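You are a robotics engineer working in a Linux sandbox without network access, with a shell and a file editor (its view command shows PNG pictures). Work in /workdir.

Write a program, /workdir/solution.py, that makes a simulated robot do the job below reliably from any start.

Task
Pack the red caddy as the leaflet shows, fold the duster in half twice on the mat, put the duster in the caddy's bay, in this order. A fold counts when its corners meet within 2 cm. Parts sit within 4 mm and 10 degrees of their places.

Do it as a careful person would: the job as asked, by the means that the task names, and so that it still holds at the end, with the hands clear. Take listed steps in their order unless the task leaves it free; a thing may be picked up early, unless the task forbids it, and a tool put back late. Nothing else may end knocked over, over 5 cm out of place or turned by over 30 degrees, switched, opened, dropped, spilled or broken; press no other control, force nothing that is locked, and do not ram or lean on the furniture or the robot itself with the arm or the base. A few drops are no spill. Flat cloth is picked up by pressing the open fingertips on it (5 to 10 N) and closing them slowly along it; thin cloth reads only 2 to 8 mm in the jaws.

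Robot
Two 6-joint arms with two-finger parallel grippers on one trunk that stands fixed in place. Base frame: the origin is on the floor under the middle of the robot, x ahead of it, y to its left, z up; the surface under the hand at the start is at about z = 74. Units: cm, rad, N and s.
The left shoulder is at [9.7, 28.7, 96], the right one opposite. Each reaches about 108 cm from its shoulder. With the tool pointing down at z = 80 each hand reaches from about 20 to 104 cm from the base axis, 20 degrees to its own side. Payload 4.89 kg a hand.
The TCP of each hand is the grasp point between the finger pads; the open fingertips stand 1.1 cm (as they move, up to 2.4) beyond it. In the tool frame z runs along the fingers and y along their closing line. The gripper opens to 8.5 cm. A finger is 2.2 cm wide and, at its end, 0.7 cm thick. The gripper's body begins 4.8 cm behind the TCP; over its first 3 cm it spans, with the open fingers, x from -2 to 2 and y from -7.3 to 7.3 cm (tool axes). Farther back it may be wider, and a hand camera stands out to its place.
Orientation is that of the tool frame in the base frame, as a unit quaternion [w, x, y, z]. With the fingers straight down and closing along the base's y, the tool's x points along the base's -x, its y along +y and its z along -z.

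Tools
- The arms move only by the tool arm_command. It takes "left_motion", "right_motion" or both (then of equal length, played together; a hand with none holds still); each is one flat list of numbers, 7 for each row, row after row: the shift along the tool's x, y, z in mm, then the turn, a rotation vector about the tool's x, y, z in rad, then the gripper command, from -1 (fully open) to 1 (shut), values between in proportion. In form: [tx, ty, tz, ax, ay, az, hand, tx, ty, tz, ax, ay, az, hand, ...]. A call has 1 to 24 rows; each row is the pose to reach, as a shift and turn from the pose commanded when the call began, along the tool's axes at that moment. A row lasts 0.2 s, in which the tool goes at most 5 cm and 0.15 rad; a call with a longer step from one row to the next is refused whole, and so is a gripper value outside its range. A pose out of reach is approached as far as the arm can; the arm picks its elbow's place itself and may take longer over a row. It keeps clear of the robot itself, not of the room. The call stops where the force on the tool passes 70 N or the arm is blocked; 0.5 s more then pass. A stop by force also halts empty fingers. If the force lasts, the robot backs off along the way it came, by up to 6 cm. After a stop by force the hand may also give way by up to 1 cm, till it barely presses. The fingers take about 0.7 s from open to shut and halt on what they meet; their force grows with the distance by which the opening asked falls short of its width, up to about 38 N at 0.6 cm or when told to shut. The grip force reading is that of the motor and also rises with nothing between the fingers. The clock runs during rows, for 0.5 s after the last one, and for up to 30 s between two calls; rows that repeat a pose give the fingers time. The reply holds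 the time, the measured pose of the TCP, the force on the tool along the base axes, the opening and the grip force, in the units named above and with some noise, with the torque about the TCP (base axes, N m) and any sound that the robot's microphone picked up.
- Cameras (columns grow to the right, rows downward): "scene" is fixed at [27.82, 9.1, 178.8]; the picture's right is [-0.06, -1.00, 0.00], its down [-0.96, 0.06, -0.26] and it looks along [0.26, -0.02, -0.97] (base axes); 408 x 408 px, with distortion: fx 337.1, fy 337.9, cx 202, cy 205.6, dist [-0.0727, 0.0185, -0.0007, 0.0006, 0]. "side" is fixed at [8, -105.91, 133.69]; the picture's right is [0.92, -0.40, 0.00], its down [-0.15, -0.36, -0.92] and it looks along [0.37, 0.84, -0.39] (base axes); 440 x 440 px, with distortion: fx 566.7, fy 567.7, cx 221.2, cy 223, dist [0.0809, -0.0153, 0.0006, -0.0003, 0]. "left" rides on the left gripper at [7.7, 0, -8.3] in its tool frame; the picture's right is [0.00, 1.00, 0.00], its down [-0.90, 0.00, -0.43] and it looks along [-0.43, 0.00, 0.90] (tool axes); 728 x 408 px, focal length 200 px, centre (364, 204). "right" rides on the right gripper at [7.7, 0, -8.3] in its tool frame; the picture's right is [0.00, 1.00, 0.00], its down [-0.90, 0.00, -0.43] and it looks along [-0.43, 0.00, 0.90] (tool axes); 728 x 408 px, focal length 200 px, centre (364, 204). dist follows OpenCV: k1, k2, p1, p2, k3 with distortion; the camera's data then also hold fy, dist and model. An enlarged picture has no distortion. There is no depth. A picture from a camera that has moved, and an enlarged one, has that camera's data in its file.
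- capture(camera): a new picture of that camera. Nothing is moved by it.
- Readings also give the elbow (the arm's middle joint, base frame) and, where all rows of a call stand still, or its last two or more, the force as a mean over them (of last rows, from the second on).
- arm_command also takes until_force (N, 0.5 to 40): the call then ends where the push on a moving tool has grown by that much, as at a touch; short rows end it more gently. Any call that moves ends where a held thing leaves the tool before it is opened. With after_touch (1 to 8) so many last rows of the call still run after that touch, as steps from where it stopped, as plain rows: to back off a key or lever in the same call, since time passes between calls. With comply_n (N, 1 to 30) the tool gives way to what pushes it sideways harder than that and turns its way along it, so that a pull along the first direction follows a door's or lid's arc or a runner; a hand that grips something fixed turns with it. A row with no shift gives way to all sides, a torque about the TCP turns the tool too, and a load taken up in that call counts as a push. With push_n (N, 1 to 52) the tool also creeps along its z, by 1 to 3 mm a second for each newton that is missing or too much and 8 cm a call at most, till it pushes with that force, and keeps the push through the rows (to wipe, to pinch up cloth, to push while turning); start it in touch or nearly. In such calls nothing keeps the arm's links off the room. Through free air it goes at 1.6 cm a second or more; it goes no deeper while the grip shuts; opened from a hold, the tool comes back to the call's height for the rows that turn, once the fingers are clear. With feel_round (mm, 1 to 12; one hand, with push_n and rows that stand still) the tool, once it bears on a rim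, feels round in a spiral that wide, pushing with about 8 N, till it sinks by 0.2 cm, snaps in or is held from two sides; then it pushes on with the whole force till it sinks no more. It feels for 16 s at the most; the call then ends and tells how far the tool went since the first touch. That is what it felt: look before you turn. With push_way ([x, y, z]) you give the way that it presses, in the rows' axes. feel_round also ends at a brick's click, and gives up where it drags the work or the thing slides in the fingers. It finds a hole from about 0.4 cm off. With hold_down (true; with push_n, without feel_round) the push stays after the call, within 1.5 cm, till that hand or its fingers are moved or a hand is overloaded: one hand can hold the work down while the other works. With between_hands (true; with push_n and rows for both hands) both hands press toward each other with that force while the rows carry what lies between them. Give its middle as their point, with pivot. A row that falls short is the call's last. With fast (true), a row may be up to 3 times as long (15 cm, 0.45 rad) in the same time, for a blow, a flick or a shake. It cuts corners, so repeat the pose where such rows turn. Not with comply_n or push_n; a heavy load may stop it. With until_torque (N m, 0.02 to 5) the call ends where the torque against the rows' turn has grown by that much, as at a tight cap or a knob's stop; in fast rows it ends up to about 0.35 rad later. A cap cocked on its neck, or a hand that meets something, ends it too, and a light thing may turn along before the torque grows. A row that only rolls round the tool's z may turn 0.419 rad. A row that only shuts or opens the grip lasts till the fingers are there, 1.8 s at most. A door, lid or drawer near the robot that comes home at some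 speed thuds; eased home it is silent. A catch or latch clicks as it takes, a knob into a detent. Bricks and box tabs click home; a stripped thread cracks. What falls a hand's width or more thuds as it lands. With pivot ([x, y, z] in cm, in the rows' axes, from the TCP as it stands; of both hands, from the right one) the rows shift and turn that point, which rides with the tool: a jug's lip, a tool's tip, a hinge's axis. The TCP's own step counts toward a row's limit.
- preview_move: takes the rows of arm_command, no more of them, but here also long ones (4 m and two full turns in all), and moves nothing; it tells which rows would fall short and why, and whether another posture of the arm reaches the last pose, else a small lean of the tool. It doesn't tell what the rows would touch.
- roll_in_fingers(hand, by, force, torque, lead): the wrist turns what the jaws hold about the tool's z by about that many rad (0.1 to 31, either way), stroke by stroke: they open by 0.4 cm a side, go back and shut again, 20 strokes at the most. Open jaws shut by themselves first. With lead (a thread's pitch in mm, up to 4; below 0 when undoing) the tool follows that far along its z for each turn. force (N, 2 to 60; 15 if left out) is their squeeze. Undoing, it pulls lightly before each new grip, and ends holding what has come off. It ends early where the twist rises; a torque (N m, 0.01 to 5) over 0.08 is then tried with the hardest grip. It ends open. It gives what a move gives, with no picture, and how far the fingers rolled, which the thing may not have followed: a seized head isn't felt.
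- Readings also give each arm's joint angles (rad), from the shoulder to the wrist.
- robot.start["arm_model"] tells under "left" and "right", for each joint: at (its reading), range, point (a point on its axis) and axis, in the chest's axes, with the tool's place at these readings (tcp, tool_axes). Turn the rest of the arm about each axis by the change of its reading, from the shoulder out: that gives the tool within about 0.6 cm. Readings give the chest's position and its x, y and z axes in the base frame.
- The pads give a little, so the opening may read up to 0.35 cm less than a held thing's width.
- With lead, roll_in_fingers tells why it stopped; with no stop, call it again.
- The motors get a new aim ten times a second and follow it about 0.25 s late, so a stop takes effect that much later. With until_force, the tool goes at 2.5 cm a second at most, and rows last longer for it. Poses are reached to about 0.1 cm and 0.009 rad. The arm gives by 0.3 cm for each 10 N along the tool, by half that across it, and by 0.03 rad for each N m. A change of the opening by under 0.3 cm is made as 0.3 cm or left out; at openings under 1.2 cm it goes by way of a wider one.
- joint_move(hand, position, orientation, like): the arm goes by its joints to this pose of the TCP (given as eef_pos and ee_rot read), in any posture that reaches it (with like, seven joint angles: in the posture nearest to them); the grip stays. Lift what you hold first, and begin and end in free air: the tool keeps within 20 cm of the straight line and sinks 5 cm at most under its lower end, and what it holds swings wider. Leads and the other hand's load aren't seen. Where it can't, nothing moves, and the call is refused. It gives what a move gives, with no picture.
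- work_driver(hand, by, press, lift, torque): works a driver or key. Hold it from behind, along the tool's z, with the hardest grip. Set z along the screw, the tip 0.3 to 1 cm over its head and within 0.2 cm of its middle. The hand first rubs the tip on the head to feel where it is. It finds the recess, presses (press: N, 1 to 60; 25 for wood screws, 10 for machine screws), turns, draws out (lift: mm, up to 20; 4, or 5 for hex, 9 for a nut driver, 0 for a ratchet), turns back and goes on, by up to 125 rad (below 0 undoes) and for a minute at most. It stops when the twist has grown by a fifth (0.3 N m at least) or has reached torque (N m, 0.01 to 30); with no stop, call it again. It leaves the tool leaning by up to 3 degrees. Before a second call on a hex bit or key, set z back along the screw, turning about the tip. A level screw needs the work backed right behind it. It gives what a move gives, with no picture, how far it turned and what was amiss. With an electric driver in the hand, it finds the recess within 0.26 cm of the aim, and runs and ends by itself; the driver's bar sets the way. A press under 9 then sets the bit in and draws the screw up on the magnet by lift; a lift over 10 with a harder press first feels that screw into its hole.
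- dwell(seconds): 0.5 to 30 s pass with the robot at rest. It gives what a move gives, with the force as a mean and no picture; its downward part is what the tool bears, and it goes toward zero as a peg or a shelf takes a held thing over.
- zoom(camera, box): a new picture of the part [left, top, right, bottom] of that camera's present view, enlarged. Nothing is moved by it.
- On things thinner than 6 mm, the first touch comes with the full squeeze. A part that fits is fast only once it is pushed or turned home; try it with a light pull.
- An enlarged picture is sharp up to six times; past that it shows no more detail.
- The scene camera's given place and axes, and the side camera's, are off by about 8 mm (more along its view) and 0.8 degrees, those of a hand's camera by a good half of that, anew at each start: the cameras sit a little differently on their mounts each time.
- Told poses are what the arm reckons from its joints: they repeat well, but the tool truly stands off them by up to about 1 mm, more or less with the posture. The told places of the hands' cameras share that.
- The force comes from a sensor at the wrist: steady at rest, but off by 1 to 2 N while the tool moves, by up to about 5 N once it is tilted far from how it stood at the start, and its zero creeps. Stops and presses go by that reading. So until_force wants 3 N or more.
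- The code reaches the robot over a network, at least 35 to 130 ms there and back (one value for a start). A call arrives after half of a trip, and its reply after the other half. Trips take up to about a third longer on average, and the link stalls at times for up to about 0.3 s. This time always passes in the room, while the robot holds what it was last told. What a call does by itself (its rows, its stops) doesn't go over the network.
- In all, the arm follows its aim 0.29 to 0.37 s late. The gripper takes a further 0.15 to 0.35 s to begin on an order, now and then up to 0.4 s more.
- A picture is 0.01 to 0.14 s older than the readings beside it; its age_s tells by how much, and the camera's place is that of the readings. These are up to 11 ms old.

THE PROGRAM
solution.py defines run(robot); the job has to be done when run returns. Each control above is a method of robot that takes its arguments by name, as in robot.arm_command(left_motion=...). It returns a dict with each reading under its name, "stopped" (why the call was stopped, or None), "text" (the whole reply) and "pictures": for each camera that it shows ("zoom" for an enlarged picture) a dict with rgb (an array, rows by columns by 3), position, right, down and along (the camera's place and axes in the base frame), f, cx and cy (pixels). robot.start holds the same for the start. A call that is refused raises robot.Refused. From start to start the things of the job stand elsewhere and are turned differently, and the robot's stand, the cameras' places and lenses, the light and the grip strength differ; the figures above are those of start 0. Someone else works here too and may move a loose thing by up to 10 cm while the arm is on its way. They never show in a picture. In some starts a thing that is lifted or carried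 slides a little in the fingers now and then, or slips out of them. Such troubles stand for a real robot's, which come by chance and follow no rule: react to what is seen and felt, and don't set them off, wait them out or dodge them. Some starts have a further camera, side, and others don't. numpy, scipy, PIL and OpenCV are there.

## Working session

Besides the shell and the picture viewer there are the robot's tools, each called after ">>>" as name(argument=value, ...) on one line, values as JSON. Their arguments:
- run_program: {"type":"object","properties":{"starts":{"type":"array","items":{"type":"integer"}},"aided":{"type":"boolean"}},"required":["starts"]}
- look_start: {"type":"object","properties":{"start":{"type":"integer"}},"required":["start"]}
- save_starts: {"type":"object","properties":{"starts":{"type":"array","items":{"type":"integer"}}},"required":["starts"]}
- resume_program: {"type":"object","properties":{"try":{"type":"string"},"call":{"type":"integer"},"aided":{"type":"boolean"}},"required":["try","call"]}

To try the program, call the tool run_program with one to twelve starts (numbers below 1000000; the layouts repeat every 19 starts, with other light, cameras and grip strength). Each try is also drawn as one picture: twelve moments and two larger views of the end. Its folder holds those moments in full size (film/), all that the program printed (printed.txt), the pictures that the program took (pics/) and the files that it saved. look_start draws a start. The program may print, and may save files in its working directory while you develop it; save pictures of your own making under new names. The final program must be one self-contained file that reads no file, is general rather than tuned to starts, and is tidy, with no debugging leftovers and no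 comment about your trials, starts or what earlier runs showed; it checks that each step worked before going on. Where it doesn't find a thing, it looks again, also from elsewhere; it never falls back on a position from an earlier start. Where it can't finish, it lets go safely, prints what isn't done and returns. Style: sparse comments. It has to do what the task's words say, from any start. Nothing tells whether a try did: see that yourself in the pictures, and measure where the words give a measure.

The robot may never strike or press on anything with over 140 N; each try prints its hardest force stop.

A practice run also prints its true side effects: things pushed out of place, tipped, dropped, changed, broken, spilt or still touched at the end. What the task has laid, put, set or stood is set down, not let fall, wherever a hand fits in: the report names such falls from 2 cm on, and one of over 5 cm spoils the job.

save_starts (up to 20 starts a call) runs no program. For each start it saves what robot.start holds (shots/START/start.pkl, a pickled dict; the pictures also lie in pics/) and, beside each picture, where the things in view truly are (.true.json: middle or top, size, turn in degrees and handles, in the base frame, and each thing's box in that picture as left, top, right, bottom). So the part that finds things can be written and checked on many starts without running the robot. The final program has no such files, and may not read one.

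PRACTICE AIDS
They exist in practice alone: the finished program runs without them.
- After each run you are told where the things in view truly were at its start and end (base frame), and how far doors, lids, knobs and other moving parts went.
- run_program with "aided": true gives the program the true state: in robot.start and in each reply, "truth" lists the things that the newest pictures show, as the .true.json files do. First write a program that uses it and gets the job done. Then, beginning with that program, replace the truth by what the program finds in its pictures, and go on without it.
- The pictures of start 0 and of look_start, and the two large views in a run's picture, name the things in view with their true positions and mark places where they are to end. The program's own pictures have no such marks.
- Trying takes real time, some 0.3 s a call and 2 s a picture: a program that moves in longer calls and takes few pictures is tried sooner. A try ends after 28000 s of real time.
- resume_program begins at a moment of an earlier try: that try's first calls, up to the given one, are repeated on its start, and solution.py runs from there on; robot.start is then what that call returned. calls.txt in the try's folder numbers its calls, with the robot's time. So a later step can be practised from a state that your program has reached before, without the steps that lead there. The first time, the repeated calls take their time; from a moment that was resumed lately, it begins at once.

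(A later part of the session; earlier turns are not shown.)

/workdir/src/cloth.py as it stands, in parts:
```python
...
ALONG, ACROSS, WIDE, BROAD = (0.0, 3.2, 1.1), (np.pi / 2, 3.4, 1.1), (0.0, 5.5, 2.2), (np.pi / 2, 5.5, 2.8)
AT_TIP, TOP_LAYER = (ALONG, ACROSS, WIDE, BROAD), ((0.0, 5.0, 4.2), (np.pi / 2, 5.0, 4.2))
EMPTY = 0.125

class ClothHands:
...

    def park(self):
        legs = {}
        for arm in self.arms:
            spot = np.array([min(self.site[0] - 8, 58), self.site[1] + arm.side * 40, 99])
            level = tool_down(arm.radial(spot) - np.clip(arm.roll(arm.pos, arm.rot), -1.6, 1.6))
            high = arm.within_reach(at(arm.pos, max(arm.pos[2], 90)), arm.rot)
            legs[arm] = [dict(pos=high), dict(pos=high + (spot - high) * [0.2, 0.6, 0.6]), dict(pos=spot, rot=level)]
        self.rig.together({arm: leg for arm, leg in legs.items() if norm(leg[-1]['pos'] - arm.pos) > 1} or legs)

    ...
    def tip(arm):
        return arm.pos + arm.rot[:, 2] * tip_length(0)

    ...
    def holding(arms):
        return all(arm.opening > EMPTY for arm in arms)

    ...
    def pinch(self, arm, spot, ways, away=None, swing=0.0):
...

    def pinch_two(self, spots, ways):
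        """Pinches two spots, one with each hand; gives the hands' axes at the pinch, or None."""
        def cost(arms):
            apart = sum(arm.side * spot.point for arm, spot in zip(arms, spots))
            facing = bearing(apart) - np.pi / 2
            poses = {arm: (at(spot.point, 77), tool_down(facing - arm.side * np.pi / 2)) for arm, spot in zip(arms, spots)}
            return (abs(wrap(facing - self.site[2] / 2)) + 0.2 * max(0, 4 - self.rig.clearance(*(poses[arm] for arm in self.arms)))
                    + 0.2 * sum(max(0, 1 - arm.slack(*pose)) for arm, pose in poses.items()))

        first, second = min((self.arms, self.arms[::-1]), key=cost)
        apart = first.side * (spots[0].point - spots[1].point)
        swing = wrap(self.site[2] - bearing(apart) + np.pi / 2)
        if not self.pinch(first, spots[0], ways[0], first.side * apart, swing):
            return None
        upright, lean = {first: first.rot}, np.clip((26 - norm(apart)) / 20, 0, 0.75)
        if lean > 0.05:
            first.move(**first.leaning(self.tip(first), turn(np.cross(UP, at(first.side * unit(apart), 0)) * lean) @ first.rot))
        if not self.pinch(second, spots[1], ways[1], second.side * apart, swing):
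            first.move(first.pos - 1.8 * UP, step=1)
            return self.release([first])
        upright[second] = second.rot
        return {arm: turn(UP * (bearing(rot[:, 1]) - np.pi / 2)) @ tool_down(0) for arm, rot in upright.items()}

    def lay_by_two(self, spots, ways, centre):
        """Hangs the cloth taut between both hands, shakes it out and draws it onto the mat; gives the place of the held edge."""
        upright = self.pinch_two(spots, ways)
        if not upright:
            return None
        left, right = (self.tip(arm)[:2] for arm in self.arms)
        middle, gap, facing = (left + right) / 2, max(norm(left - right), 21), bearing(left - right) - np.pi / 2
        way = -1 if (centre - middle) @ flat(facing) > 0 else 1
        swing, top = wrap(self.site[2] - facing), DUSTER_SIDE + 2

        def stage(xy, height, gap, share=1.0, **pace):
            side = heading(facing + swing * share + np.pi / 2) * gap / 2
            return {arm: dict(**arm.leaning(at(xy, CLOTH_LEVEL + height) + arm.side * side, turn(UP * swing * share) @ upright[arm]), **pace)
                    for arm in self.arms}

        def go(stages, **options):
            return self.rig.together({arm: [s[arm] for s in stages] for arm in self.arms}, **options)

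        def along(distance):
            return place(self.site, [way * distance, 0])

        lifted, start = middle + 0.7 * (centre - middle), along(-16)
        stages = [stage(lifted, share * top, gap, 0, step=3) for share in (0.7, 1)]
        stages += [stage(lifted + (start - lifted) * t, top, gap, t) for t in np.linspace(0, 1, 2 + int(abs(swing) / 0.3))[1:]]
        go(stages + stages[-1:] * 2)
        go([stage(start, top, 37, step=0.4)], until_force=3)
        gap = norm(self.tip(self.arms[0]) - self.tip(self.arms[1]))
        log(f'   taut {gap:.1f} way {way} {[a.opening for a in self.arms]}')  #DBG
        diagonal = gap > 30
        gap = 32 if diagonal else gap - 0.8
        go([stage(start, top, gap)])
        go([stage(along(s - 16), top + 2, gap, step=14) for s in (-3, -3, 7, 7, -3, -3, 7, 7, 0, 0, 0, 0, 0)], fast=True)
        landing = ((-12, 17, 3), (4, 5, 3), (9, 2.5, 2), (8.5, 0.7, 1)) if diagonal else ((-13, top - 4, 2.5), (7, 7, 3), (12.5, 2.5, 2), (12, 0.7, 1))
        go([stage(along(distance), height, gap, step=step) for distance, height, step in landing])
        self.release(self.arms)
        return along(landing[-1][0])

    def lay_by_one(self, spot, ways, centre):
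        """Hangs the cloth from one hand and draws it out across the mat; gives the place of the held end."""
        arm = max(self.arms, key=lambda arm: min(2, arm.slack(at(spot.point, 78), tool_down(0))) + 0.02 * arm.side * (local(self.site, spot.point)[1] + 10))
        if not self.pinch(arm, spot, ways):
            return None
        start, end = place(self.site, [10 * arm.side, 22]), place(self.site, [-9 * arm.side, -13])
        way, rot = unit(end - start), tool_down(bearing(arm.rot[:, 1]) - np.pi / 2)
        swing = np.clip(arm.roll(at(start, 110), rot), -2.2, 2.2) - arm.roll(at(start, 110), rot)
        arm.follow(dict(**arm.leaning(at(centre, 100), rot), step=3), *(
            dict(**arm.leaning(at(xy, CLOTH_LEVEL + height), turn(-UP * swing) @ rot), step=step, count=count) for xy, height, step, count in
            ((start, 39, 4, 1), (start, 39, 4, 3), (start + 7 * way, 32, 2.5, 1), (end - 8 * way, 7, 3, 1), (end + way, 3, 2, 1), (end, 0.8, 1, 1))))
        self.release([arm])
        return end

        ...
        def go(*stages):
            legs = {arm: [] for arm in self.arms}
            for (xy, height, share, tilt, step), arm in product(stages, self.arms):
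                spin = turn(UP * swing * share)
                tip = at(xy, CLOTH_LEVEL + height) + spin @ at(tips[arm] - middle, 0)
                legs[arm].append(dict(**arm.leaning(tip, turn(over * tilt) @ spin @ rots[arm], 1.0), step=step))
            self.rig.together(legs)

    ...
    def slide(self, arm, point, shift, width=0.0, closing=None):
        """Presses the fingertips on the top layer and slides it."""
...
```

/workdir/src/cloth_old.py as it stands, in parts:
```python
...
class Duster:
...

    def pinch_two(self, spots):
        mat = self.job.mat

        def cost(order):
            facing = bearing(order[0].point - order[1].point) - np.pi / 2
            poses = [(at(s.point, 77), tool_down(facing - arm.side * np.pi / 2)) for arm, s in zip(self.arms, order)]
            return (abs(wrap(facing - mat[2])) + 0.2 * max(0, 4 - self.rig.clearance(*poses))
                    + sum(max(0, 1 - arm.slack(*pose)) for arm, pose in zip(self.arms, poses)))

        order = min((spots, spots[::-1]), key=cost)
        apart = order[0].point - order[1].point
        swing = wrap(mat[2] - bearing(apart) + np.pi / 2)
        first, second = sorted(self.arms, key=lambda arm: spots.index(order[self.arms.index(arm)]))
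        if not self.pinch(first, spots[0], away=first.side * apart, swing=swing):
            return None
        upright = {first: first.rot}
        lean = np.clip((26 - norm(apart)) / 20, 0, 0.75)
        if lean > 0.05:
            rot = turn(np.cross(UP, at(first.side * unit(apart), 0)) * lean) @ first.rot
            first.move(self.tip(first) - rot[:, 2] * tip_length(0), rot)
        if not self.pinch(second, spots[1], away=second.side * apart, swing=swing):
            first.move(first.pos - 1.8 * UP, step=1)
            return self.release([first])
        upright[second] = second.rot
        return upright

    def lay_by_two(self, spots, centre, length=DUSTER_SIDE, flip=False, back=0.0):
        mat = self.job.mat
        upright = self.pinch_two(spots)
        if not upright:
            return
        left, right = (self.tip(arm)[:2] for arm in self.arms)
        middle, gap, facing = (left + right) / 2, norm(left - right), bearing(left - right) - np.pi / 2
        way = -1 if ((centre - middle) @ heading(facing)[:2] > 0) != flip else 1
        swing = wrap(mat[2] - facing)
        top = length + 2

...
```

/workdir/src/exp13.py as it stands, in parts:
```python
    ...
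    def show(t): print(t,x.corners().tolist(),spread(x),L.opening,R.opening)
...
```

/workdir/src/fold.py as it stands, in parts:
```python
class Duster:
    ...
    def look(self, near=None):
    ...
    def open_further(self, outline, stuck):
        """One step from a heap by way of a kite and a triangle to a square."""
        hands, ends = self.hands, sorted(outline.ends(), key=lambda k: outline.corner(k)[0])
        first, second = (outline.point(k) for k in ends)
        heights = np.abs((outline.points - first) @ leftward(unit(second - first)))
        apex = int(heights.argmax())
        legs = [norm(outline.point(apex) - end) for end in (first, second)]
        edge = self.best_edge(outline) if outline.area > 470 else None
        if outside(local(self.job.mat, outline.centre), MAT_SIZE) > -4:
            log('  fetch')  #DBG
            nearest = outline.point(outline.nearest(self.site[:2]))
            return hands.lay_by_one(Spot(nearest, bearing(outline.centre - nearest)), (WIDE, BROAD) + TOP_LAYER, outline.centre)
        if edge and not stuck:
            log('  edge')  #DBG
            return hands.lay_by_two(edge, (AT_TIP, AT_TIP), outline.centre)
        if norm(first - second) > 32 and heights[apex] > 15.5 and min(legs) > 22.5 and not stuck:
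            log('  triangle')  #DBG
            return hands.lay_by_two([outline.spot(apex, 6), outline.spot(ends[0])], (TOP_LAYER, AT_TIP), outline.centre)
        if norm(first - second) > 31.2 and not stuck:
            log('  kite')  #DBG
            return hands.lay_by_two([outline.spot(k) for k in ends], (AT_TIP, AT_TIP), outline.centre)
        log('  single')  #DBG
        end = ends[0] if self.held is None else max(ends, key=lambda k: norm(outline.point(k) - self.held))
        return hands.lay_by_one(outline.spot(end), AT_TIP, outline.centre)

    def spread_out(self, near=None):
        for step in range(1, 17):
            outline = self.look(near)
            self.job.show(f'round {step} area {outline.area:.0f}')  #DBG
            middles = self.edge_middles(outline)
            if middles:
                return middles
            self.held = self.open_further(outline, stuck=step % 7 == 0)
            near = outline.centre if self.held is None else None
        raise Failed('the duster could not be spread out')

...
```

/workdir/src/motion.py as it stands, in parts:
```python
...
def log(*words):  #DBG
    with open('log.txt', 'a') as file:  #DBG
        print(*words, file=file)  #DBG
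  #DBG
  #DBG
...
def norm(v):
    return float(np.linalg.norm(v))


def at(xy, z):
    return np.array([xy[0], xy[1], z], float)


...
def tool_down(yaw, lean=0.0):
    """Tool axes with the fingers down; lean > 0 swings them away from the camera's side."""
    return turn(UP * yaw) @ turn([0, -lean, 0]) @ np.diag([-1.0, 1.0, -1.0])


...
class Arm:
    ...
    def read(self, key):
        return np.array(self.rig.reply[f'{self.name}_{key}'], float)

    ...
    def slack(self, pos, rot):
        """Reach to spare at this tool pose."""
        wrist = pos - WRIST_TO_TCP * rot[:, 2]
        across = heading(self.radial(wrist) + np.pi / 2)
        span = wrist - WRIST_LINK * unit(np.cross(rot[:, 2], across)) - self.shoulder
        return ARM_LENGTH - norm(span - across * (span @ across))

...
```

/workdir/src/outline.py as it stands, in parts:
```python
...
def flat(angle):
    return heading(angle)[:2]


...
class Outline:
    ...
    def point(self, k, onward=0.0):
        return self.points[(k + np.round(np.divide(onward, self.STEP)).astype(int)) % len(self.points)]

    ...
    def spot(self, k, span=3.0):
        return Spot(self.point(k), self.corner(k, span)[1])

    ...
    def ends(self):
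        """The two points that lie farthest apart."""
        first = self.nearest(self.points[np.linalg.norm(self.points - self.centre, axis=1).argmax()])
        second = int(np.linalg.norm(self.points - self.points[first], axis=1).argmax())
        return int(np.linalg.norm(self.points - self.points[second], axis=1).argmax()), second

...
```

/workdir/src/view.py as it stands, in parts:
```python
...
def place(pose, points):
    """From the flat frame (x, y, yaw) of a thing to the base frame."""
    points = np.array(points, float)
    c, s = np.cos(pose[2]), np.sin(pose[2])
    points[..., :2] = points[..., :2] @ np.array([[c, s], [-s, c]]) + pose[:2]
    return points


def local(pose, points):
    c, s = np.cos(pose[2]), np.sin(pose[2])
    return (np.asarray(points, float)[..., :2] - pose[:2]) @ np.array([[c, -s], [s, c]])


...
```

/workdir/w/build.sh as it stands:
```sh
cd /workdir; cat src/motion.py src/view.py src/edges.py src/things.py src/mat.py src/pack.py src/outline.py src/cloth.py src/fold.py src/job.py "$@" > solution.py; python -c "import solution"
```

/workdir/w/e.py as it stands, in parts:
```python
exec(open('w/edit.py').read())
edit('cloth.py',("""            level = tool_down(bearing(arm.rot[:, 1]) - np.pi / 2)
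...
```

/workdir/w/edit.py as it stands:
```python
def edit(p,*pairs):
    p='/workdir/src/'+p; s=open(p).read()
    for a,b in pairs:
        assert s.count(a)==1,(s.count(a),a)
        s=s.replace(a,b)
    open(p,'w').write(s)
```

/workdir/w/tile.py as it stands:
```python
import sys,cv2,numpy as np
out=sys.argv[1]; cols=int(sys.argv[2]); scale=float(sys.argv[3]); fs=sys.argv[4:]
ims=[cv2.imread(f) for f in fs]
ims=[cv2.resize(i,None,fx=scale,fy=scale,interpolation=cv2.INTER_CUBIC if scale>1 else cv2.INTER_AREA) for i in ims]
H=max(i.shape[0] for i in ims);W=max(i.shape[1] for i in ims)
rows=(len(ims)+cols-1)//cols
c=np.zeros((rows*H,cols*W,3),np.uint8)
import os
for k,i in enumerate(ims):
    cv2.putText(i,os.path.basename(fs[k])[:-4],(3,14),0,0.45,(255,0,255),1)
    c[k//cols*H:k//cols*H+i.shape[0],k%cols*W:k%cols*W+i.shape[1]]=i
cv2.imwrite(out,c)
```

```bash
cd /workdir && for d in runs/016_start*; do echo "== $d"; grep -E "^round|^  [a-z]|taut|pinch" $d/log.txt | sed -E 's/ t [0-9.]+ .*\] ([0-9.]+)$/ \1/; s/zt.* w / w /; s/ \[\(.*//; s/\[\[.*//' | tr -s ' ' | tr '\n' '|' | sed 's/round/\nround/g' | cut -c1-190; echo; done | head -110; cat src/exp14.py | head -90
```

```text
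== runs/016_start0
 pinch left way 0.0 5.5 2.2 w 0.37|
round 0 area 356 0.48| exposed {0: 0.0, 2: 1.5}| pair 0 2| pinch left way 0.0 3.2 1.1 w 0.0| pinch left way 1.6 3.4 1.1 w 0.22| pinch right way 0.0 3.2 1.1 w 0.15| taut 37.0 |
round 1 area 335 0.46| exposed {0: 3.4, 2: 3.4, 3: 2.3}| pair 2 3| pinch right way 0.0 3.2 1.1 w 0.18| pinch left way 0.0 5.0 4.2 w 0.3| taut 23.0 |
round 2 area 714 0.93|

== runs/016_start1
 pinch left way 0.0 5.5 2.2 w 0.41|
round 0 area 318 0.41| exposed {2: 2.2, 0: 2.3}| pair 0 2| pinch left way 0.0 3.2 1.1 w 0.17| pinch right way 0.0 3.2 1.1 w 0.0| pinch right way 1.6 3.4 1.1 w 0.24| taut 37.0 |
round 1 area 341 0.45| exposed {1: 1.8, 2: 4.7}| pair 1 2| pinch left way 0.0 3.2 1.1 w 0.17| pinch right way 0.0 3.2 1.1 w 0.2| taut 22.9 |
round 2 area 600 0.76| exposed {1: 2.7, 0: 0.5}| pair 0 1| pinch right way 0.0 3.2 1.1 w 0.2| pinch left way 0.0 3.2 1.1 w 0.2| taut 25.5 |
round 3 area 661 0.85| exposed {1: 2.0, 2: 0.2}| pair 1 2| pinch right way 0.0 3.2 1.1 w 0.27| pinch left way 0.0 3.2 1.1 w 0.0| pinch left way 1.6 3.4 1.1 w 0.24| taut 23.7 |
round 4 area 565 0.72| exposed {3: 1.6}| single [63.73757311 -9.31952808]| pinch left way 0.0 5.5 2.2 w 0.0 [] t 317.0| pinch left way 1.6 3.4 1.1 w 0.0 [] t 330.2|
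round 5 area 571 0.73| exposed {1: 2.8}| single [ 48.64452351 -19.04494506]| pinch right way 0.0 5.5 2.2 w 0.24 [] t 342.0|
round 6 area 329 0.42| exposed {1: 2.6}| single [40.86735334 7.32405018]| pinch left way 0.0 5.5 2.2 w 0.27 [] t 365.2|
round 7 area 329 0.43|

== runs/016_start10
 pinch left way 0.0 5.5 2.2 w 0.33 [] t 98.7|
round 0 area 290 0.39| exposed {2: 0.1, 1: 0.7, 0: 3.1}| pair 1 2| pinch left way 0.0 3.2 1.1 w 0.2| pinch right way 0.0 3.2 1.1 w 0.0| pinch right way 1.6 3.4 1.1 w 0.2| taut 24.3 |
round 1 area 695 0.9| exposed {3: 0.0, 2: 2.2, 1: 0.2, 0: 0.5}| pair 0 3| pinch left way 0.0 3.2 1.1 w 0.15| pinch right way 0.0 3.2 1.1 w 0.0| pinch right way 1.6 3.4 1.1 w 0.2| taut 27.2 |
round 2 area 722 0.93|

== runs/016_start11
 pinch left way 0.0 5.5 2.2 w 0.36|
round 0 area 317 0.42| exposed {0: 0.0, 2: 2.9}| pair 0 2| pinch left way 0.0 3.2 1.1 w 0.0| pinch left way 1.6 3.4 1.1 w 0.23| pinch right way 0.0 3.2 1.1 w 0.0| pinch right way 1.6 3.4 1.1
round 1 area 357 0.47| exposed {0: 2.9, 1: 2.4, 2: 3.6}| pair 0 1| pinch left way 0.0 3.2 1.1 w 0.21| pinch right way 0.0 3.2 1.1 w 0.16| taut 25.8 |
round 2 area 670 0.86| exposed {3: 1.0, 2: 1.2}| pair 2 3| pinch right way 0.0 3.2 1.1 w 0.21| pinch left way 0.0 3.2 1.1 w 0.23| taut 25.8 |
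round 3 area 741 0.96|

== runs/016_start14
 pinch left way 0.0 5.5 2.2 w 0.2 [] t 101.2|
round 0 area 285 0.39| exposed {0: 0.1, 2: 3.6}| pair 0 2| pinch left way 0.0 3.2 1.1 w 0.0| pinch left way 1.6 3.4 1.1 w 0.24| pinch right way 0.0 3.2 1.1 w 0.0| pinch right way 1.6 3.4 1.1
round 1 area 303 0.42| exposed {0: 3.5, 2: 3.4}| pair 0 2| pinch left way 0.0 3.2 1.1 w 0.15| pinch right way 0.0 3.2 1.1 w 0.2| taut 37.0 |
round 2 area 319 0.44| exposed {0: 3.0, 2: 2.5, 3: 2.1}| pair 2 3| pinch right way 0.0 3.2 1.1 w 0.28| pinch left way 0.0 5.0 4.2 w 0.24| taut 21.4 |
round 3 area 658 0.85| exposed {1: 1.7, 0: 1.1, 3: 0.7, 2: 1.6}| pair 0 3| pinch left way 0.0 3.2 1.1 w 0.0| pinch left way 1.6 3.4 1.1 w 0.24| pinch right way 0.0 3.2 1.1 w 0.13| taut 26.3 
round 4 area 672 0.87| exposed {0: 4.0, 3: 1.3, 2: 0.3}| pair 2 3| pinch left way 0.0 3.2 1.1 w 0.0| pinch left way 1.6 3.4 1.1 w 0.2| pinch right way 0.0 3.2 1.1 w 0.15| taut 26.3 |
round 5 area 698 0.91| exposed {2: 3.8, 1: 0.5, 0: 0.1, 3: 1.9}| pair 0 1| pinch right way 0.0 3.2 1.1 w 0.2| pinch left way 0.0 3.2 1.1 w 0.24| taut 24.6 |
round 6 area 705 0.91|

== runs/016_start18
 pinch left way 0.0 5.5 2.2 w 0.41|
round 0 area 240 0.32| exposed {0: 0.6, 2: 2.2}| pair 0 2| pinch left way 0.0 3.2 1.1 w 0.0| pinch left way 1.6 3.4 1.1 w 0.31| pinch right way 0.0 3.2 1.1 w 0.2| taut 36.1 |
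round 1 area 350 0.46| exposed {0: 3.3, 2: 1.2, 1: 0.0}| pair 1 2| pinch left way 0.0 3.2 1.1 w 0.24| pinch right way 0.0 3.2 1.1 w 0.2| taut 24.9 |
round 2 area 745 0.95|

== runs/016_start2
 pinch left way 0.0 5.5 2.2 w 0.24 [] t 87.4|
round 0 area 326 0.42| exposed {0: 0.2, 2: 1.9}| pair 0 2| pinch left way 0.0 3.2 1.1 w 0.0| pinch left way 1.6 3.4 1.1 w 0.24| pinch right way 0.0 3.2 1.1 w 0.2| taut 37.0 |
round 1 area 328 0.45| exposed {1: 2.2, 0: 2.0, 2: 2.9}| pair 0 1| pinch left way 0.0 3.2 1.1 w 0.24| pinch right way 0.0 5.0 4.2 w 0.33| taut 22.9 |
round 2 area 342 0.47| exposed {0: 1.7, 2: 2.0, 1: 2.4}| pair 1 2| pinch left way 0.0 5.0 4.2 w 0.35| pinch right way 0.0 3.2 1.1 w 0.29| taut 21.9 |
round 3 area 338 0.46| exposed {0: 3.6, 2: 2.5}| pair 0 2| pinch left way 0.0 3.2 1.1 w 0.33| pinch right way 0.0 3.2 1.1 w 0.77| taut 37.0 |
round 4 area 339 0.46| exposed {1: 2.2, 0: 3.7, 2: 2.3}| pair 1 2| pinch left way 0.0 5.0 4.2 w 0.35| pinch right way 0.0 3.2 1.1 w 0.0| pinch right way 1.6 3.4 1.1 w 0.24| taut 23.8 |
round 5 area 354 0.48| exposed {1: 4.2, 0: 3.6, 2: 3.5}| pair 0 1| pinch left way 0.0 3.2 1.1 w 0.2| pinch right way 0.0 5.0 4.2 w 0.33| taut 22.6 |
round 6 area 716 0.93|

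== runs/016_start3
 pinch left way 0.0 5.5 2.2 w 0.32 [] t 108.2|
round 0 area 262 0.35| exposed {0: 2.5, 2: 0.5}| pair 0 2| pinch left way 0.0 3.2 1.1 w 0.0| pinch left way 1.6 3.4 1.1 w 0.28| pinch right way 0.0 3.2 1.1 w 0.2| taut 37.0 |
round 1 area 377 0.5| exposed {0: 1.4, 2: 2.5, 3: 0.0}| pair 0 3| pinch left way 0.0 3.2 1.1 w 0.2| pinch right way 0.0 3.2 1.1 w 0.16| taut 26.6 |
round 2 area 740 0.95|

== runs/016_start5
 pinch left way 0.0 5.5 2.2 w 0.43|
round 0 area 265 0.35| exposed {0: 1.6, 2: 1.6}| pair 0 2| pinch left way 0.0 3.2 1.1 w 0.07| pinch left way 1.6 3.4 1.1 w 0.25| pinch right way 0.0 3.2 1.1 w 0.14| taut 36.3 |
round 1 area 365 0.48| exposed {0: 3.3, 3: 2.5, 1: 4.1, 2: 0.8}| pair 2 3| pinch right way 0.0 3.2 1.1 w 0.0| pinch right way 1.6 3.4 1.1 w 0.0| pinch right way 0.0 5.5 2.2 w 0.32| pinch lef
round 2 area 278 0.36| exposed {0: 3.3}| single [61.35794383 0.77987419]| pinch left way 0.0 5.5 2.2 w 0.25 [] t 242.2|
round 3 area 192 0.25| exposed {1: 4.1, 0: 1.4, 2: 5.4}| pair 0 1| pinch right way 0.0 3.2 1.1 w 0.0| pinch right way 1.6 3.4 1.1 w 0.29| pinch left way 0.0 3.2 1.1 w 0.22| taut 23.3 |
round 4 area 594 0.77| exposed {2: 0.5}| single [62.14850533 15.77861046]| pinch left way 0.0 5.5 2.2 w 0.68 [] t 323.3|
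round 5 area 267 0.36| exposed {0: 1.9, 2: 1.7}| pair 0 2| pinch left way 0.0 3.2 1.1 w 0.0| pinch left way 1.6 3.4 1.1 w 0.32| pinch right way 0.0 3.2 1.1 w 0.29| taut 33.7 |
round 6 area 405 0.53| exposed {0: 3.1, 3: 1.3, 2: 0.5}| pair 2 3| pinch right way 0.0 3.2 1.1 w 0.29| pinch left way 0.0 3.2 1.1 w 0.22| taut 25.4 |
round 7 area 674 0.87|

== runs/016_start6
 pinch left way 0.0 5.5 2.2 w 0.4 [] t 109.6|
round 0 area 238 0.32| exposed {0: 0.1, 2: 4.1, 3: 0.2}| pair 0 3| pinch left way 0.0 3.2 1.1 w 0.0| pinch left way 1.6 3.4 1.1 w 0.19| pinch right way 0.0 3.2 1.1 w 0.16| taut 24.8 |
round 1 area 723 0.91|

== runs/016_start7
 pinch left way 0.0 5.5 2.2 w 0.29 [] t 101.5|
round 0 area 299 0.4| exposed {0: 0.1, 2: 2.7}| pair 0 2| pinch left way 0.0 3.2 1.1 w 0.16| pinch right way 0.0 3.2 1.1 w 0.16| taut 37.0 |
round 1 area 360 0.48| exposed {1: 0.3, 0: 2.5, 2: 2.1}| pair 1 2| pinch left way 0.0 3.2 1.1 w 0.16| pinch right way 0.0 3.2 1.1 w 0.21| taut 24.8 |
round 2 area 749 0.97|

== runs/016_start8
 pinch left way 0.0 5.5 2.2 w 0.33|
round 0 area 240 0.32| exposed {3: 2.5, 0: 0.1, 2: 0.2}| pair 2 3| pinch right way 0.0 3.2 1.1 w 0.0| pinch right way 1.6 3.4 1.1 w 0.27| pinch left way 0.0 3.2 1.1 w 0.0| pinch left way 1.6
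round 1 area 668 0.87| exposed {0: 0.0, 3: 1.4, 2: 1.6, 1: 0.0}| pair 0 1| pinch left way 0.0 3.2 1.1 w 0.0| pinch left way 1.6 3.4 1.1 w 0.21| pinch right way 0.0 3.2 1.1 w 0.21| taut 28.0 
round 2 area 281 0.37| exposed {0: 1.7, 1: 1.3}| pair 0 1| pinch left way 0.0 3.2 1.1 w 0.24| pinch right way 0.0 3.2 1.1 w 0.27| taut 22.3 |
round 3 area 549 0.71| exposed {1: 2.2, 0: 0.1, 3: 1.5, 2: 0.2}| pair 0 3| pinch left way 0.0 3.2 1.1 w 0.24| pinch right way 0.0 3.2 1.1 w 0.27| taut 24.3 |
round 4 area 643 0.82| exposed {1: 2.4, 2: 0.6}| pair 1 2| pinch left way 0.0 3.2 1.1 w 0.27| pinch right way 0.0 3.2 1.1 w 0.24| taut 25.3 |
round 5 area 689 0.88| exposed {0: 0.4, 3: 2.2}| pair 0 3| pinch left way 0.0 3.2 1.1 w 0.24| pinch right way 0.0 3.2 1.1 w 0.24| taut 25.8 |
round 6 area 681 0.89| exposed {1: 2.3, 2: 0.5}| pair 1 2| pinch left way 0.0 3.2 1.1 w 0.27| pinch right way 0.0 3.2 1.1 w 0.21| taut 25.3 |
round 7 area 699 0.9|


import pickle
def run(robot):
    rig=Rig(robot); a=rig.right; cam=Camera(rig,'right',a); scene=Camera(rig,'scene')
    state={}; records=[]
    def truth():
        for t in rig.reply['truth']:
            if 'centre' in t and t['name']!='duster': state[t['name']]=t
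            if t['name']=='duster': state['duster']=dict(t,yaw=0,tilt=0)
        return state
    def pose(name): t=truth()[name]; return np.r_[t['centre'][:2],np.radians(t['yaw']+90)]
    last={}; truth()
    m=[t for t in robot.start['truth'] if t['name']=='mat'][0]; mat=np.r_[m['top'][:2],np.radians(m['yaw']+90)]
    def note(tag,part=None):
        T=truth(); moved=[(n,t['centre'],t['yaw'],t['tilt']) for n,t in T.items() if n in last and norm(np.array(t['centre'])-last[n])>0.25 and (part is None or n!=part.name)]
        last.update({n:np.array(t['centre']) for n,t in T.items()})
        p,r=a.measured(); t=T[part.name] if part else None
        log(tag,rig.reply['clock'],(rig.reply['stopped'] or '')[:70],'w',a.opening,*([(r.T@(t['centre']-p)).round(2).tolist(),t['centre'],t['yaw'],t['tilt']] if part else []),'MOVED' if moved else '',*moved)
    def shot(tag,part,points,camera=cam):
        v=camera.close_up(points) if points is not None else camera.whole()
        records.append((tag,part and part.name,dict(truth()),a.measured(),a.opening,cam.fix.copy())); pickle.dump(records,open('records.pkl','wb')); return v
    rig.together({b:[dict(pos=at(b.pos,106)),dict(pos=[34,b.side*62,106],rot=tool_down(0))] for b in (rig.left,a)}); note('park')
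    shot('scene',None,None,scene); truth()
    caddy=pose('breakdown caddy')
    shot('scenemat',None,place(mat,block((0,0),(24,28),74,76)),scene)
    foam=lambda: place(caddy,block((9,0),(10,10.5),75,77))
    pics=[]
    for yaw in (1.4,-1.4,0):
        R=tool_down(caddy[2]+yaw)
        a.move(a.within_reach(place(caddy,[9,0,91])-3*heading(caddy[2]+yaw),R),R,hold=1)
        pics.append(shot('calib',None,foam()).picture)
    caddy,cam.fix,q=calibrate_on_pockets(pics,caddy); log('caddy',caddy,pose('breakdown caddy'),cam.fix,q)
    a.move(place(mat,[0,0,98]),tool_down(mat[2]),hold=1); shot('survey',None,None)
    def obstacles(part):
        out=[(pose('breakdown caddy'),CADDY_SIZE,76.6),(np.r_[place(mat,[33,-5]),mat[2]],(20,60),100)]
        for p in PARTS:
            t=truth()[p.name]
            if p is not part: out.append((pose(p.name),p.size if t['tilt']<20 else (p.height,),t['foot_top_z'][1]))
        return out
    for part in PARTS:
      log('==',part.name)
      for attempt in range(4):
        dy=0 if part.closing==1 else -np.pi/2; wide=min(8.5,part.width+3); reach=tip_length(part.width)
        for look in range(3):
            t=truth()[part.name]; c=np.array(t['centre']); foot=t['foot_top_z'][0]
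            yaw=pose(part.name)[2] if len(part.size)==2 else mat[2]; R=tool_down(mat[2]+wrap(yaw-mat[2],np.pi)+dy)
            hover=at(c,t['foot_top_z'][1]+4)
            a.follow(dict(pos=at(a.pos,max(a.pos[2],90))),dict(pos=at(c,90),rot=R,width=wide),dict(pos=hover),dict(count=1)); note('hover',part)
            shot('hover',part,block(c,(6,6),foot,foot+part.height)); note('looked',part)
            if norm(np.array(truth()[part.name]['centre'])-c)<0.5: break
            shot('lost',part,None)
        if t['tilt']>10:
            shot('lying',part,None); break
        zg=foot+part.grip_height+reach
        a.move(at(c,zg),step=1.0,until_force=5); note('down',part)
        shot('down',part,block(c,(6,6),foot,foot+part.height))
        if rig.reply['stopped'] or norm(np.array(truth()[part.name]['centre'])-c)>0.5: continue
        a.move(width=0); note('shut',part)
        goal=place(caddy,[*part.pocket,0]); R2=tool_down(caddy[2]+dy); obs=obstacles(part)
        cloud=np.vstack([hand_points(part.width),block((0,0),(2.5,2.5) if part.width>3.7 or part.height>3 else (4,1.4),reach+part.grip_height,reach+part.grip_height-part.height)])
        def route(z,off):
            d=heading(mat[2]); return [at(c,z),at(c,z)-off*d,at(goal,z)-off*d,at(goal,z)]
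        def free(way):
            ps=np.vstack([np.linspace(p,q,int(norm(p-q))+2) for p,q in zip(way,way[1:])])
            return room_left(ps[:,None]+cloud@R2.T,obs)
        way=next((w for w in (route(77.6+reach+part.grip_height+h,off) for h in (0,1.5,3,6,9) for off in (0,2,4,6,8)) if free(w)>0.5),route(92,0))
        log('route',(way[1]-c).round(1))
        stop=a.move(way[0],step=1.5,hold=1); note('lifted',part); shot('lifted',part,a.pos+block((0,0),(4.5,4.5),-5,4))
        if not stop:
            stop=a.follow(dict(pos=way[1],step=2.2),dict(pos=way[2],rot=R2,step=2.2),dict(pos=way[3],step=2.2),dict(count=1)); note('carried',part)
            shot('carried',part,a.pos+block((0,0),(4.5,4.5),-5,4)); shot('foam',part,foam())
        if stop or abs(a.opening-part.width)>0.45:
            a.move(width=wide,hold=2); note('opened',part); shot('dropped',part,None); continue
        p,r=a.measured(); off=np.array(truth()[part.name]['centre'])-p; zs=75.4+part.height/2-off[2]
        a.move(at(goal,zs+1.45),step=1.5,hold=1); note('above',part)
        a.move(at(goal,zs-0.3),step=0.25,until_force=4); note(f'touch {a.pos[2]-zs:.2f}',part)
        if a.pos[2]-zs>0.6:
            a.move(count=3,push_n=8,feel_round=4); note(f'felt {a.pos[2]-zs:.2f}',part)
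        a.move(width=part.width+0.9); a.move(at(a.pos,max(a.pos[2]+6,75.4+part.height+5)),hold=1); note('left',part)
        shot('left',part,foam())
        t=truth()[part.name]
        if abs(t['centre'][2]-75.4-part.height/2)<0.2 and norm(t['centre'][:2]-goal[:2])<0.5: break
    a.follow(dict(pos=at(a.pos,92)),dict(pos=a.within_reach(place(caddy,[9,0,93]),tool_down(caddy[2])),rot=tool_down(caddy[2]),width=8.5),dict(count=1)); shot('end',None,foam()); note('end')
```

```bash
cd /workdir && python3 - <<'E'
exec(open('w/edit.py').read())
edit('cloth.py',("""    def park(self):
        legs = {}
        for arm in self.arms:
""","""    def park(self, arms=None):
        legs = {}
        for arm in arms or self.arms:
"""),("""        def along(distance):
            return place(self.site, [way * distance, 0])

        lifted, start = middle + 0.7 * (centre - middle), along(-16)
""","""        def along(distance):
            return place(self.site, [way * distance, np.interp(distance, (-12, 4), (3, 0))])

        lifted, start = middle + 0.7 * (centre - middle), along(-16)
"""),("""        go([stage(start, top, 37, step=0.4)], until_force=3)
        gap = norm(self.tip(self.arms[0]) - self.tip(self.arms[1]))
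        log(f'   taut {gap:.1f} way {way} {[a.opening for a in self.arms]}')  #DBG
        diagonal = gap > 30
        gap = 32 if diagonal else gap - 0.8
        go([stage(start, top, gap)])
        go([stage(along(s - 16), top + 2, gap, step=14) for s in (-3, -3, 7, 7, -3, -3, 7, 7, 0, 0, 0, 0, 0)], fast=True)
""","""        go([stage(start, top, 33.5, step=0.4)], until_force=3)
        gap = norm(self.tip(self.arms[0]) - self.tip(self.arms[1])) - 0.8
        log(f'   taut {gap:.1f} way {way} {[a.opening for a in self.arms]}')  #DBG
        diagonal = gap > 29
        go([stage(start, top, gap)])
        if self.holding(self.arms):
            go([stage(along(s - 16), top + 2, gap, step=14) for s in (-3, -3, 7, 7, -3, -3, 7, 7, 0, 0, 0, 0, 0)], fast=True)
        if not self.holding(self.arms):
            log('   LOST')  #DBG
            empty, other = sorted(self.arms, key=lambda arm: arm.opening)
            self.park([empty])
            return self.draw_out(other, self.tip(other)) if self.holding([other]) else None
"""),("""        \"\"\"Hangs the cloth from one hand and draws it out across the mat; gives the place of the held end.\"\"\"
        arm = max(""","""        arm = max("""),("""        if not self.pinch(arm, spot, ways):
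            return None
        start, end = place(self.site, [10 * arm.side, 22])""","""        return self.draw_out(arm, centre) if self.pinch(arm, spot, ways) else None

    def draw_out(self, arm, centre):
        \"\"\"Hangs the cloth from one hand and draws it out across the mat; gives the place of the held end.\"\"\"
        start, end = place(self.site, [10 * arm.side, 22])"""),
("""    def lay_by_one(self, spot, ways, centre):
        arm = max(self.arms, key=lambda arm: min(2, arm.slack(at(spot.point, 78), tool_down(0))) + 0.02 * arm.side * (local(self.site, spot.point)[1] + 10))
""","""    def arm_for(self, point):
        return max(self.arms, key=lambda arm: min(2, arm.slack(at(point, 78), tool_down(0))) + 0.02 * arm.side * (local(self.site, point)[1] + 10))

    def lay_by_one(self, spot, ways, centre):
        arm = self.arm_for(spot.point)
"""),
("""AT_TIP, TOP_LAYER = (ALONG, ACROSS, WIDE, BROAD), ((0.0, 5.0, 4.2), (np.pi / 2, 5.0, 4.2))
""","""AT_TIP, AT_HEAP = (ALONG, ACROSS, WIDE, BROAD), (WIDE, BROAD, (0.0, 6.0, 4.2), (np.pi / 2, 6.0, 4.2))
"""))
edit('fold.py',("(WIDE, BROAD) + TOP_LAYER","AT_HEAP"),("""            return hands.lay_by_two([outline.spot(apex, 6), outline.spot(ends[0])], (TOP_LAYER, AT_TIP), outline.centre)
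""","""            return self.open_triangle(outline.spot(apex, 6), first)
"""),("""    def spread_out(self""","""    def open_triangle(self, apex, end):
        \"\"\"Slides the upper of the two corners at the apex out beyond the lower one, and takes it with one end.\"\"\"
        out = -flat(apex.inward)
        self.hands.slide(self.hands.arm_for(apex.point), apex.point - 5 * out, 5.5 * out, closing=apex.inward)
        outline = self.look()
        corner = int((outline.points @ out).argmax())
        self.job.show(f'   slid {(outline.point(corner) - apex.point) @ out:.1f}')  #DBG
        end = min(outline.ends(), key=lambda k: norm(outline.point(k) - end))
        return self.hands.lay_by_two([outline.spot(corner), outline.spot(end)], (AT_TIP, AT_TIP), outline.centre)

    def spread_out(self"""),("for step in range(1, 17):","for step in range(1, 25):"),("stuck=step % 7 == 0","stuck=step % 12 == 0"),
("norm(first - second) > 32 and heights[apex] > 15.5 and min(legs) > 22.5","norm(first - second) > 31.2 and heights[apex] > 15 and min(legs) > 21.5"))
edit('cloth.py',("spots, ways, centre):","spots, centre):"),("self.pinch_two(spots, ways)","self.pinch_two(spots)"),("def pinch_two(self, spots, ways)","def pinch_two(self, spots)"),("ways[0]","AT_TIP"),("ways[1]","AT_TIP"))
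s=open('src/fold.py').read().replace(", (AT_TIP, AT_TIP), ",", "); open('src/fold.py','w').write(s)
E
sh w/build.sh src/dbg.py src/e8.py; cat w/edit.py
```

```text
def edit(p,*pairs):
    p='/workdir/src/'+p; s=open(p).read()
    for a,b in pairs:
        assert s.count(a)==1,(s.count(a),a)
        s=s.replace(a,b)
    open(p,'w').write(s)
```

>>> resume_program(try="045_start13", call=183, aided=true)

```text
start 13: the program ran to its end; ended at 651 s after 156 calls; force stops 0; side effects: none; picture: runs/047_start13/film.png
truly, at the start (base frame, cm): breakdown caddy middle [76.5, -38.5, 75.3], turned -90.0 degrees; chain lube can middle [86.0, -18.5, 79.4], turned -90.0 degrees; brake fluid bottle middle [86.0, 3.5, 78.4], turned -90.0 degrees; bulb carton middle [86.0, -7.5, 77.3], turned -90.0 degrees; patch tin middle [75.5, -7.5, 75.7], turned -90.0 degrees; fuse carton middle [65.5, -18.5, 75.6], turned -90.0 degrees; tape roll middle [75.5, 3.5, 75.4], turned -90.0 degrees; spark plug carton middle [75.5, -18.5, 75.6], turned -90.0 degrees; box spanner middle [65.5, -2.5, 75.5], turned -90.0 degrees; duster middle [92.3, 24.4, 76.0], its own corners [[85.7, 31.3, 75.3], [90.9, 24.9, 74.2], [88.4, 19.4, 77.6], [97.4, 33.9, 74.1]], 29% lying open; mat top [75.5, -7.5, 74.5], turned -90.0 degrees; caddy's bay top [67.9, -38.5, 74.3], turned -90.0 degrees; rubber mat middle [75.5, -7.5, 74.2], turned -90.0 degrees
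truly, at the end (base frame, cm): breakdown caddy middle [76.5, -38.5, 75.3], turned -90.0 degrees; chain lube can middle [91.2, -32.3, 80.3], turned -90.0 degrees; brake fluid bottle middle [91.2, -38.5, 79.3], turned -90.0 degrees; bulb carton middle [91.0, -44.7, 78.2], turned -90.0 degrees; patch tin middle [85.0, -32.4, 76.6], turned -90.0 degrees; fuse carton middle [85.0, -38.7, 76.5], turned -90.0 degrees; tape roll middle [85.2, -44.7, 76.3], turned -90.0 degrees; spark plug carton middle [79.5, -33.8, 76.5], turned -90.0 degrees; box spanner middle [79.6, -43.3, 76.4], turned -90.0 degrees; duster middle [67.3, -39.6, 75.2], its own corners [[74.0, -34.9, 76.1], [74.5, -32.9, 74.5], [74.1, -32.6, 74.5], [70.8, -34.5, 75.1]], 27% lying open; mat top [75.5, -7.5, 74.5], turned -90.0 degrees; caddy's bay top [67.9, -38.5, 74.3], turned -90.0 degrees; rubber mat middle [75.5, -7.5, 74.2], turned -90.0 degrees; leaflet middle [106.7, -14.8, 87.3], turned -89.0 degrees
```

```bash
cd /workdir && d=$(ls -d runs/047*); cut -c1-170 $d/log.txt | sed -E 's/ \[\[.*\]\] / /'; python3 w/tile.py w/a.png 6 0.62 $(ls $d/pics/*zoom.png | tail -n +4 | tail -18)
```

```text
round 1 area 216 t 263.6 0.29 [6.9, 8.3, 11.1, 12.0, 12.4, 17.4]
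  fetch
   pinch left 0.0 5.5 2.2 w 0.54 [(2, [4.7, 1.2, -0.8])]
round 2 area 285 t 288.9 0.37 [7.8, 11.3, 11.9, 13.4, 23.1, 23.7]
  single
   pinch left 0.0 3.2 1.1 w 0.0 [(0, [-0.8, 1.6, 2.3])]
   pinch left 1.6 3.4 1.1 w 0.31 [(0, [-1.5, -0.7, 2.4])]
round 3 area 196 t 335.4 0.27 [3.5, 7.5, 15.0, 16.2, 18.3, 18.5]
  single
   pinch left 0.0 3.2 1.1 w 0.2 [(2, [0.4, -0.1, -1.1])]
round 4 area 328 t 369.0 0.44 [5.1, 11.2, 11.2, 22.6, 22.9, 33.5]
  kite
   pinch right 0.0 3.2 1.1 w 0.27 [(2, [2.1, 0.0, -2.6])]
   pinch left 0.0 3.2 1.1 w 0.2 [(0, [0.4, 0.0, 0.1])]
   taut 32.7 way -1 [0.2, 0.27]
round 5 area 333 t 413.5 0.45 [12.4, 15.5, 25.0, 25.7, 26.4, 36.8]
  triangle
   slid 4.3 t 430.4 0.53 [11.1, 19.3, 25.0, 26.2, 26.6, 35.9]
   pinch right 0.0 3.2 1.1 w 0.27 [(3, [0.1, -0.0, -0.0])]
   pinch left 0.0 3.2 1.1 w 0.2 [(0, [0.3, -0.0, -0.6])]
   taut 24.2 way 1 [0.2, 0.27]
round 6 area 741 t 482.6 0.96 [24.7, 25.6, 26.5, 27.3, 36.7, 36.9]
   corner gap 1.0 angle 1.76 square -0.02 off 0.1
   corner gap 0.7 angle 1.51 square -0.02 off 0.0
   widths 27.3 27.2
middles [(11.7, 13.9), (13.0, 13.6)] held 1.0
   ridge [0.37, 0.44]
   hang t506 Ba(-14.1,12.3,5.5) Bb(12.7,11.0,4.1) Ta(-11.2,12.1,6.0) Tb(15.3,12.0,8.5) [2.9, 5.2]
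   laid [0.37, 0.41] t510 Ba(-14.2,6.3,0.8) Bb(13.3,7.6,0.1) Ta(-11.7,5.7,0.5) Tb(15.3,4.0,0.4) [2.6, 4.2]
FOLD1 371 t517 Ba(-14.1,6.4,0.9) Bb(13.3,7.6,0.1) Ta(-11.6,5.8,0.5) Tb(15.2,4.0,0.7) [2.6, 4.1]
 nudged a at ((1.6), (-1.6)) by ((-2.5), (0.6)) t534 Ba(-14.3,6.4,0.4) Bb(13.3,7.6,0.1) Ta(-14.0,6.5,0.4) Tb(12.5,7.3,1.0) [0.3, 1.2]
TIDY1 357 t540 Ba(-14.3,6.4,0.4) Bb(13.3,7.6,0.1) Ta(-14.0,6.5,0.4) Tb(12.5,7.3,1.0) [0.3, 1.2]
   pushed hem 0.1 clear 6.3 t553 Ba(-14.3,6.4,0.2) Bb(13.3,7.6,0.1) Ta(-13.6,4.7,0.3) Tb(12.0,7.0,0.9) [1.7, 1.8]
   gripped [0.31, 0.37] t576 Ba(-11.6,7.8,0.4) Bb(9.8,9.2,0.1) Ta(-10.6,4.9,0.3) Tb(8.0,7.8,1.1) [2.4, 3.0]
   hang t581 Ba(10.9,5.9,4.9) Bb(11.4,6.2,5.3) Ta(10.1,3.2,6.0) Tb(14.0,5.5,7.0) 4.6
   laid [0.31, 0.31] t585 Ba(6.3,6.2,0.1) Bb(5.9,6.9,0.1) Ta(4.5,2.7,0.5) Tb(4.4,5.5,1.6) 4.5
FOLD2 202 t592 Ba(6.2,6.2,0.1) Bb(5.9,6.9,0.1) Ta(4.5,2.7,0.4) Tb(4.6,5.7,1.4) 4.5
 nudged by ((0.1), (-1.9)) t604 Ba(6.4,5.5,0.1) Bb(6.2,5.8,0.1) Ta(4.5,2.5,0.3) Tb(5.1,4.4,1.5) 3.8
 nudged by ((-0.2), (-1.1)) t614 Ba(6.4,5.4,0.1) Bb(6.1,5.8,0.1) Ta(4.5,2.5,0.3) Tb(5.4,4.0,1.3) 3.7
TIDY2 197 t621 Ba(6.4,5.4,0.1) Bb(6.1,5.8,0.1) Ta(4.5,2.5,0.3) Tb(5.4,4.0,1.3) 3.7
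   carry 1.19
BAY 192 t646 Ba(5.9,6.2,0.0) Bb(5.6,6.6,0.0) Ta(4.0,2.9,0.6) Tb(3.6,6.1,1.6) 4.1
```

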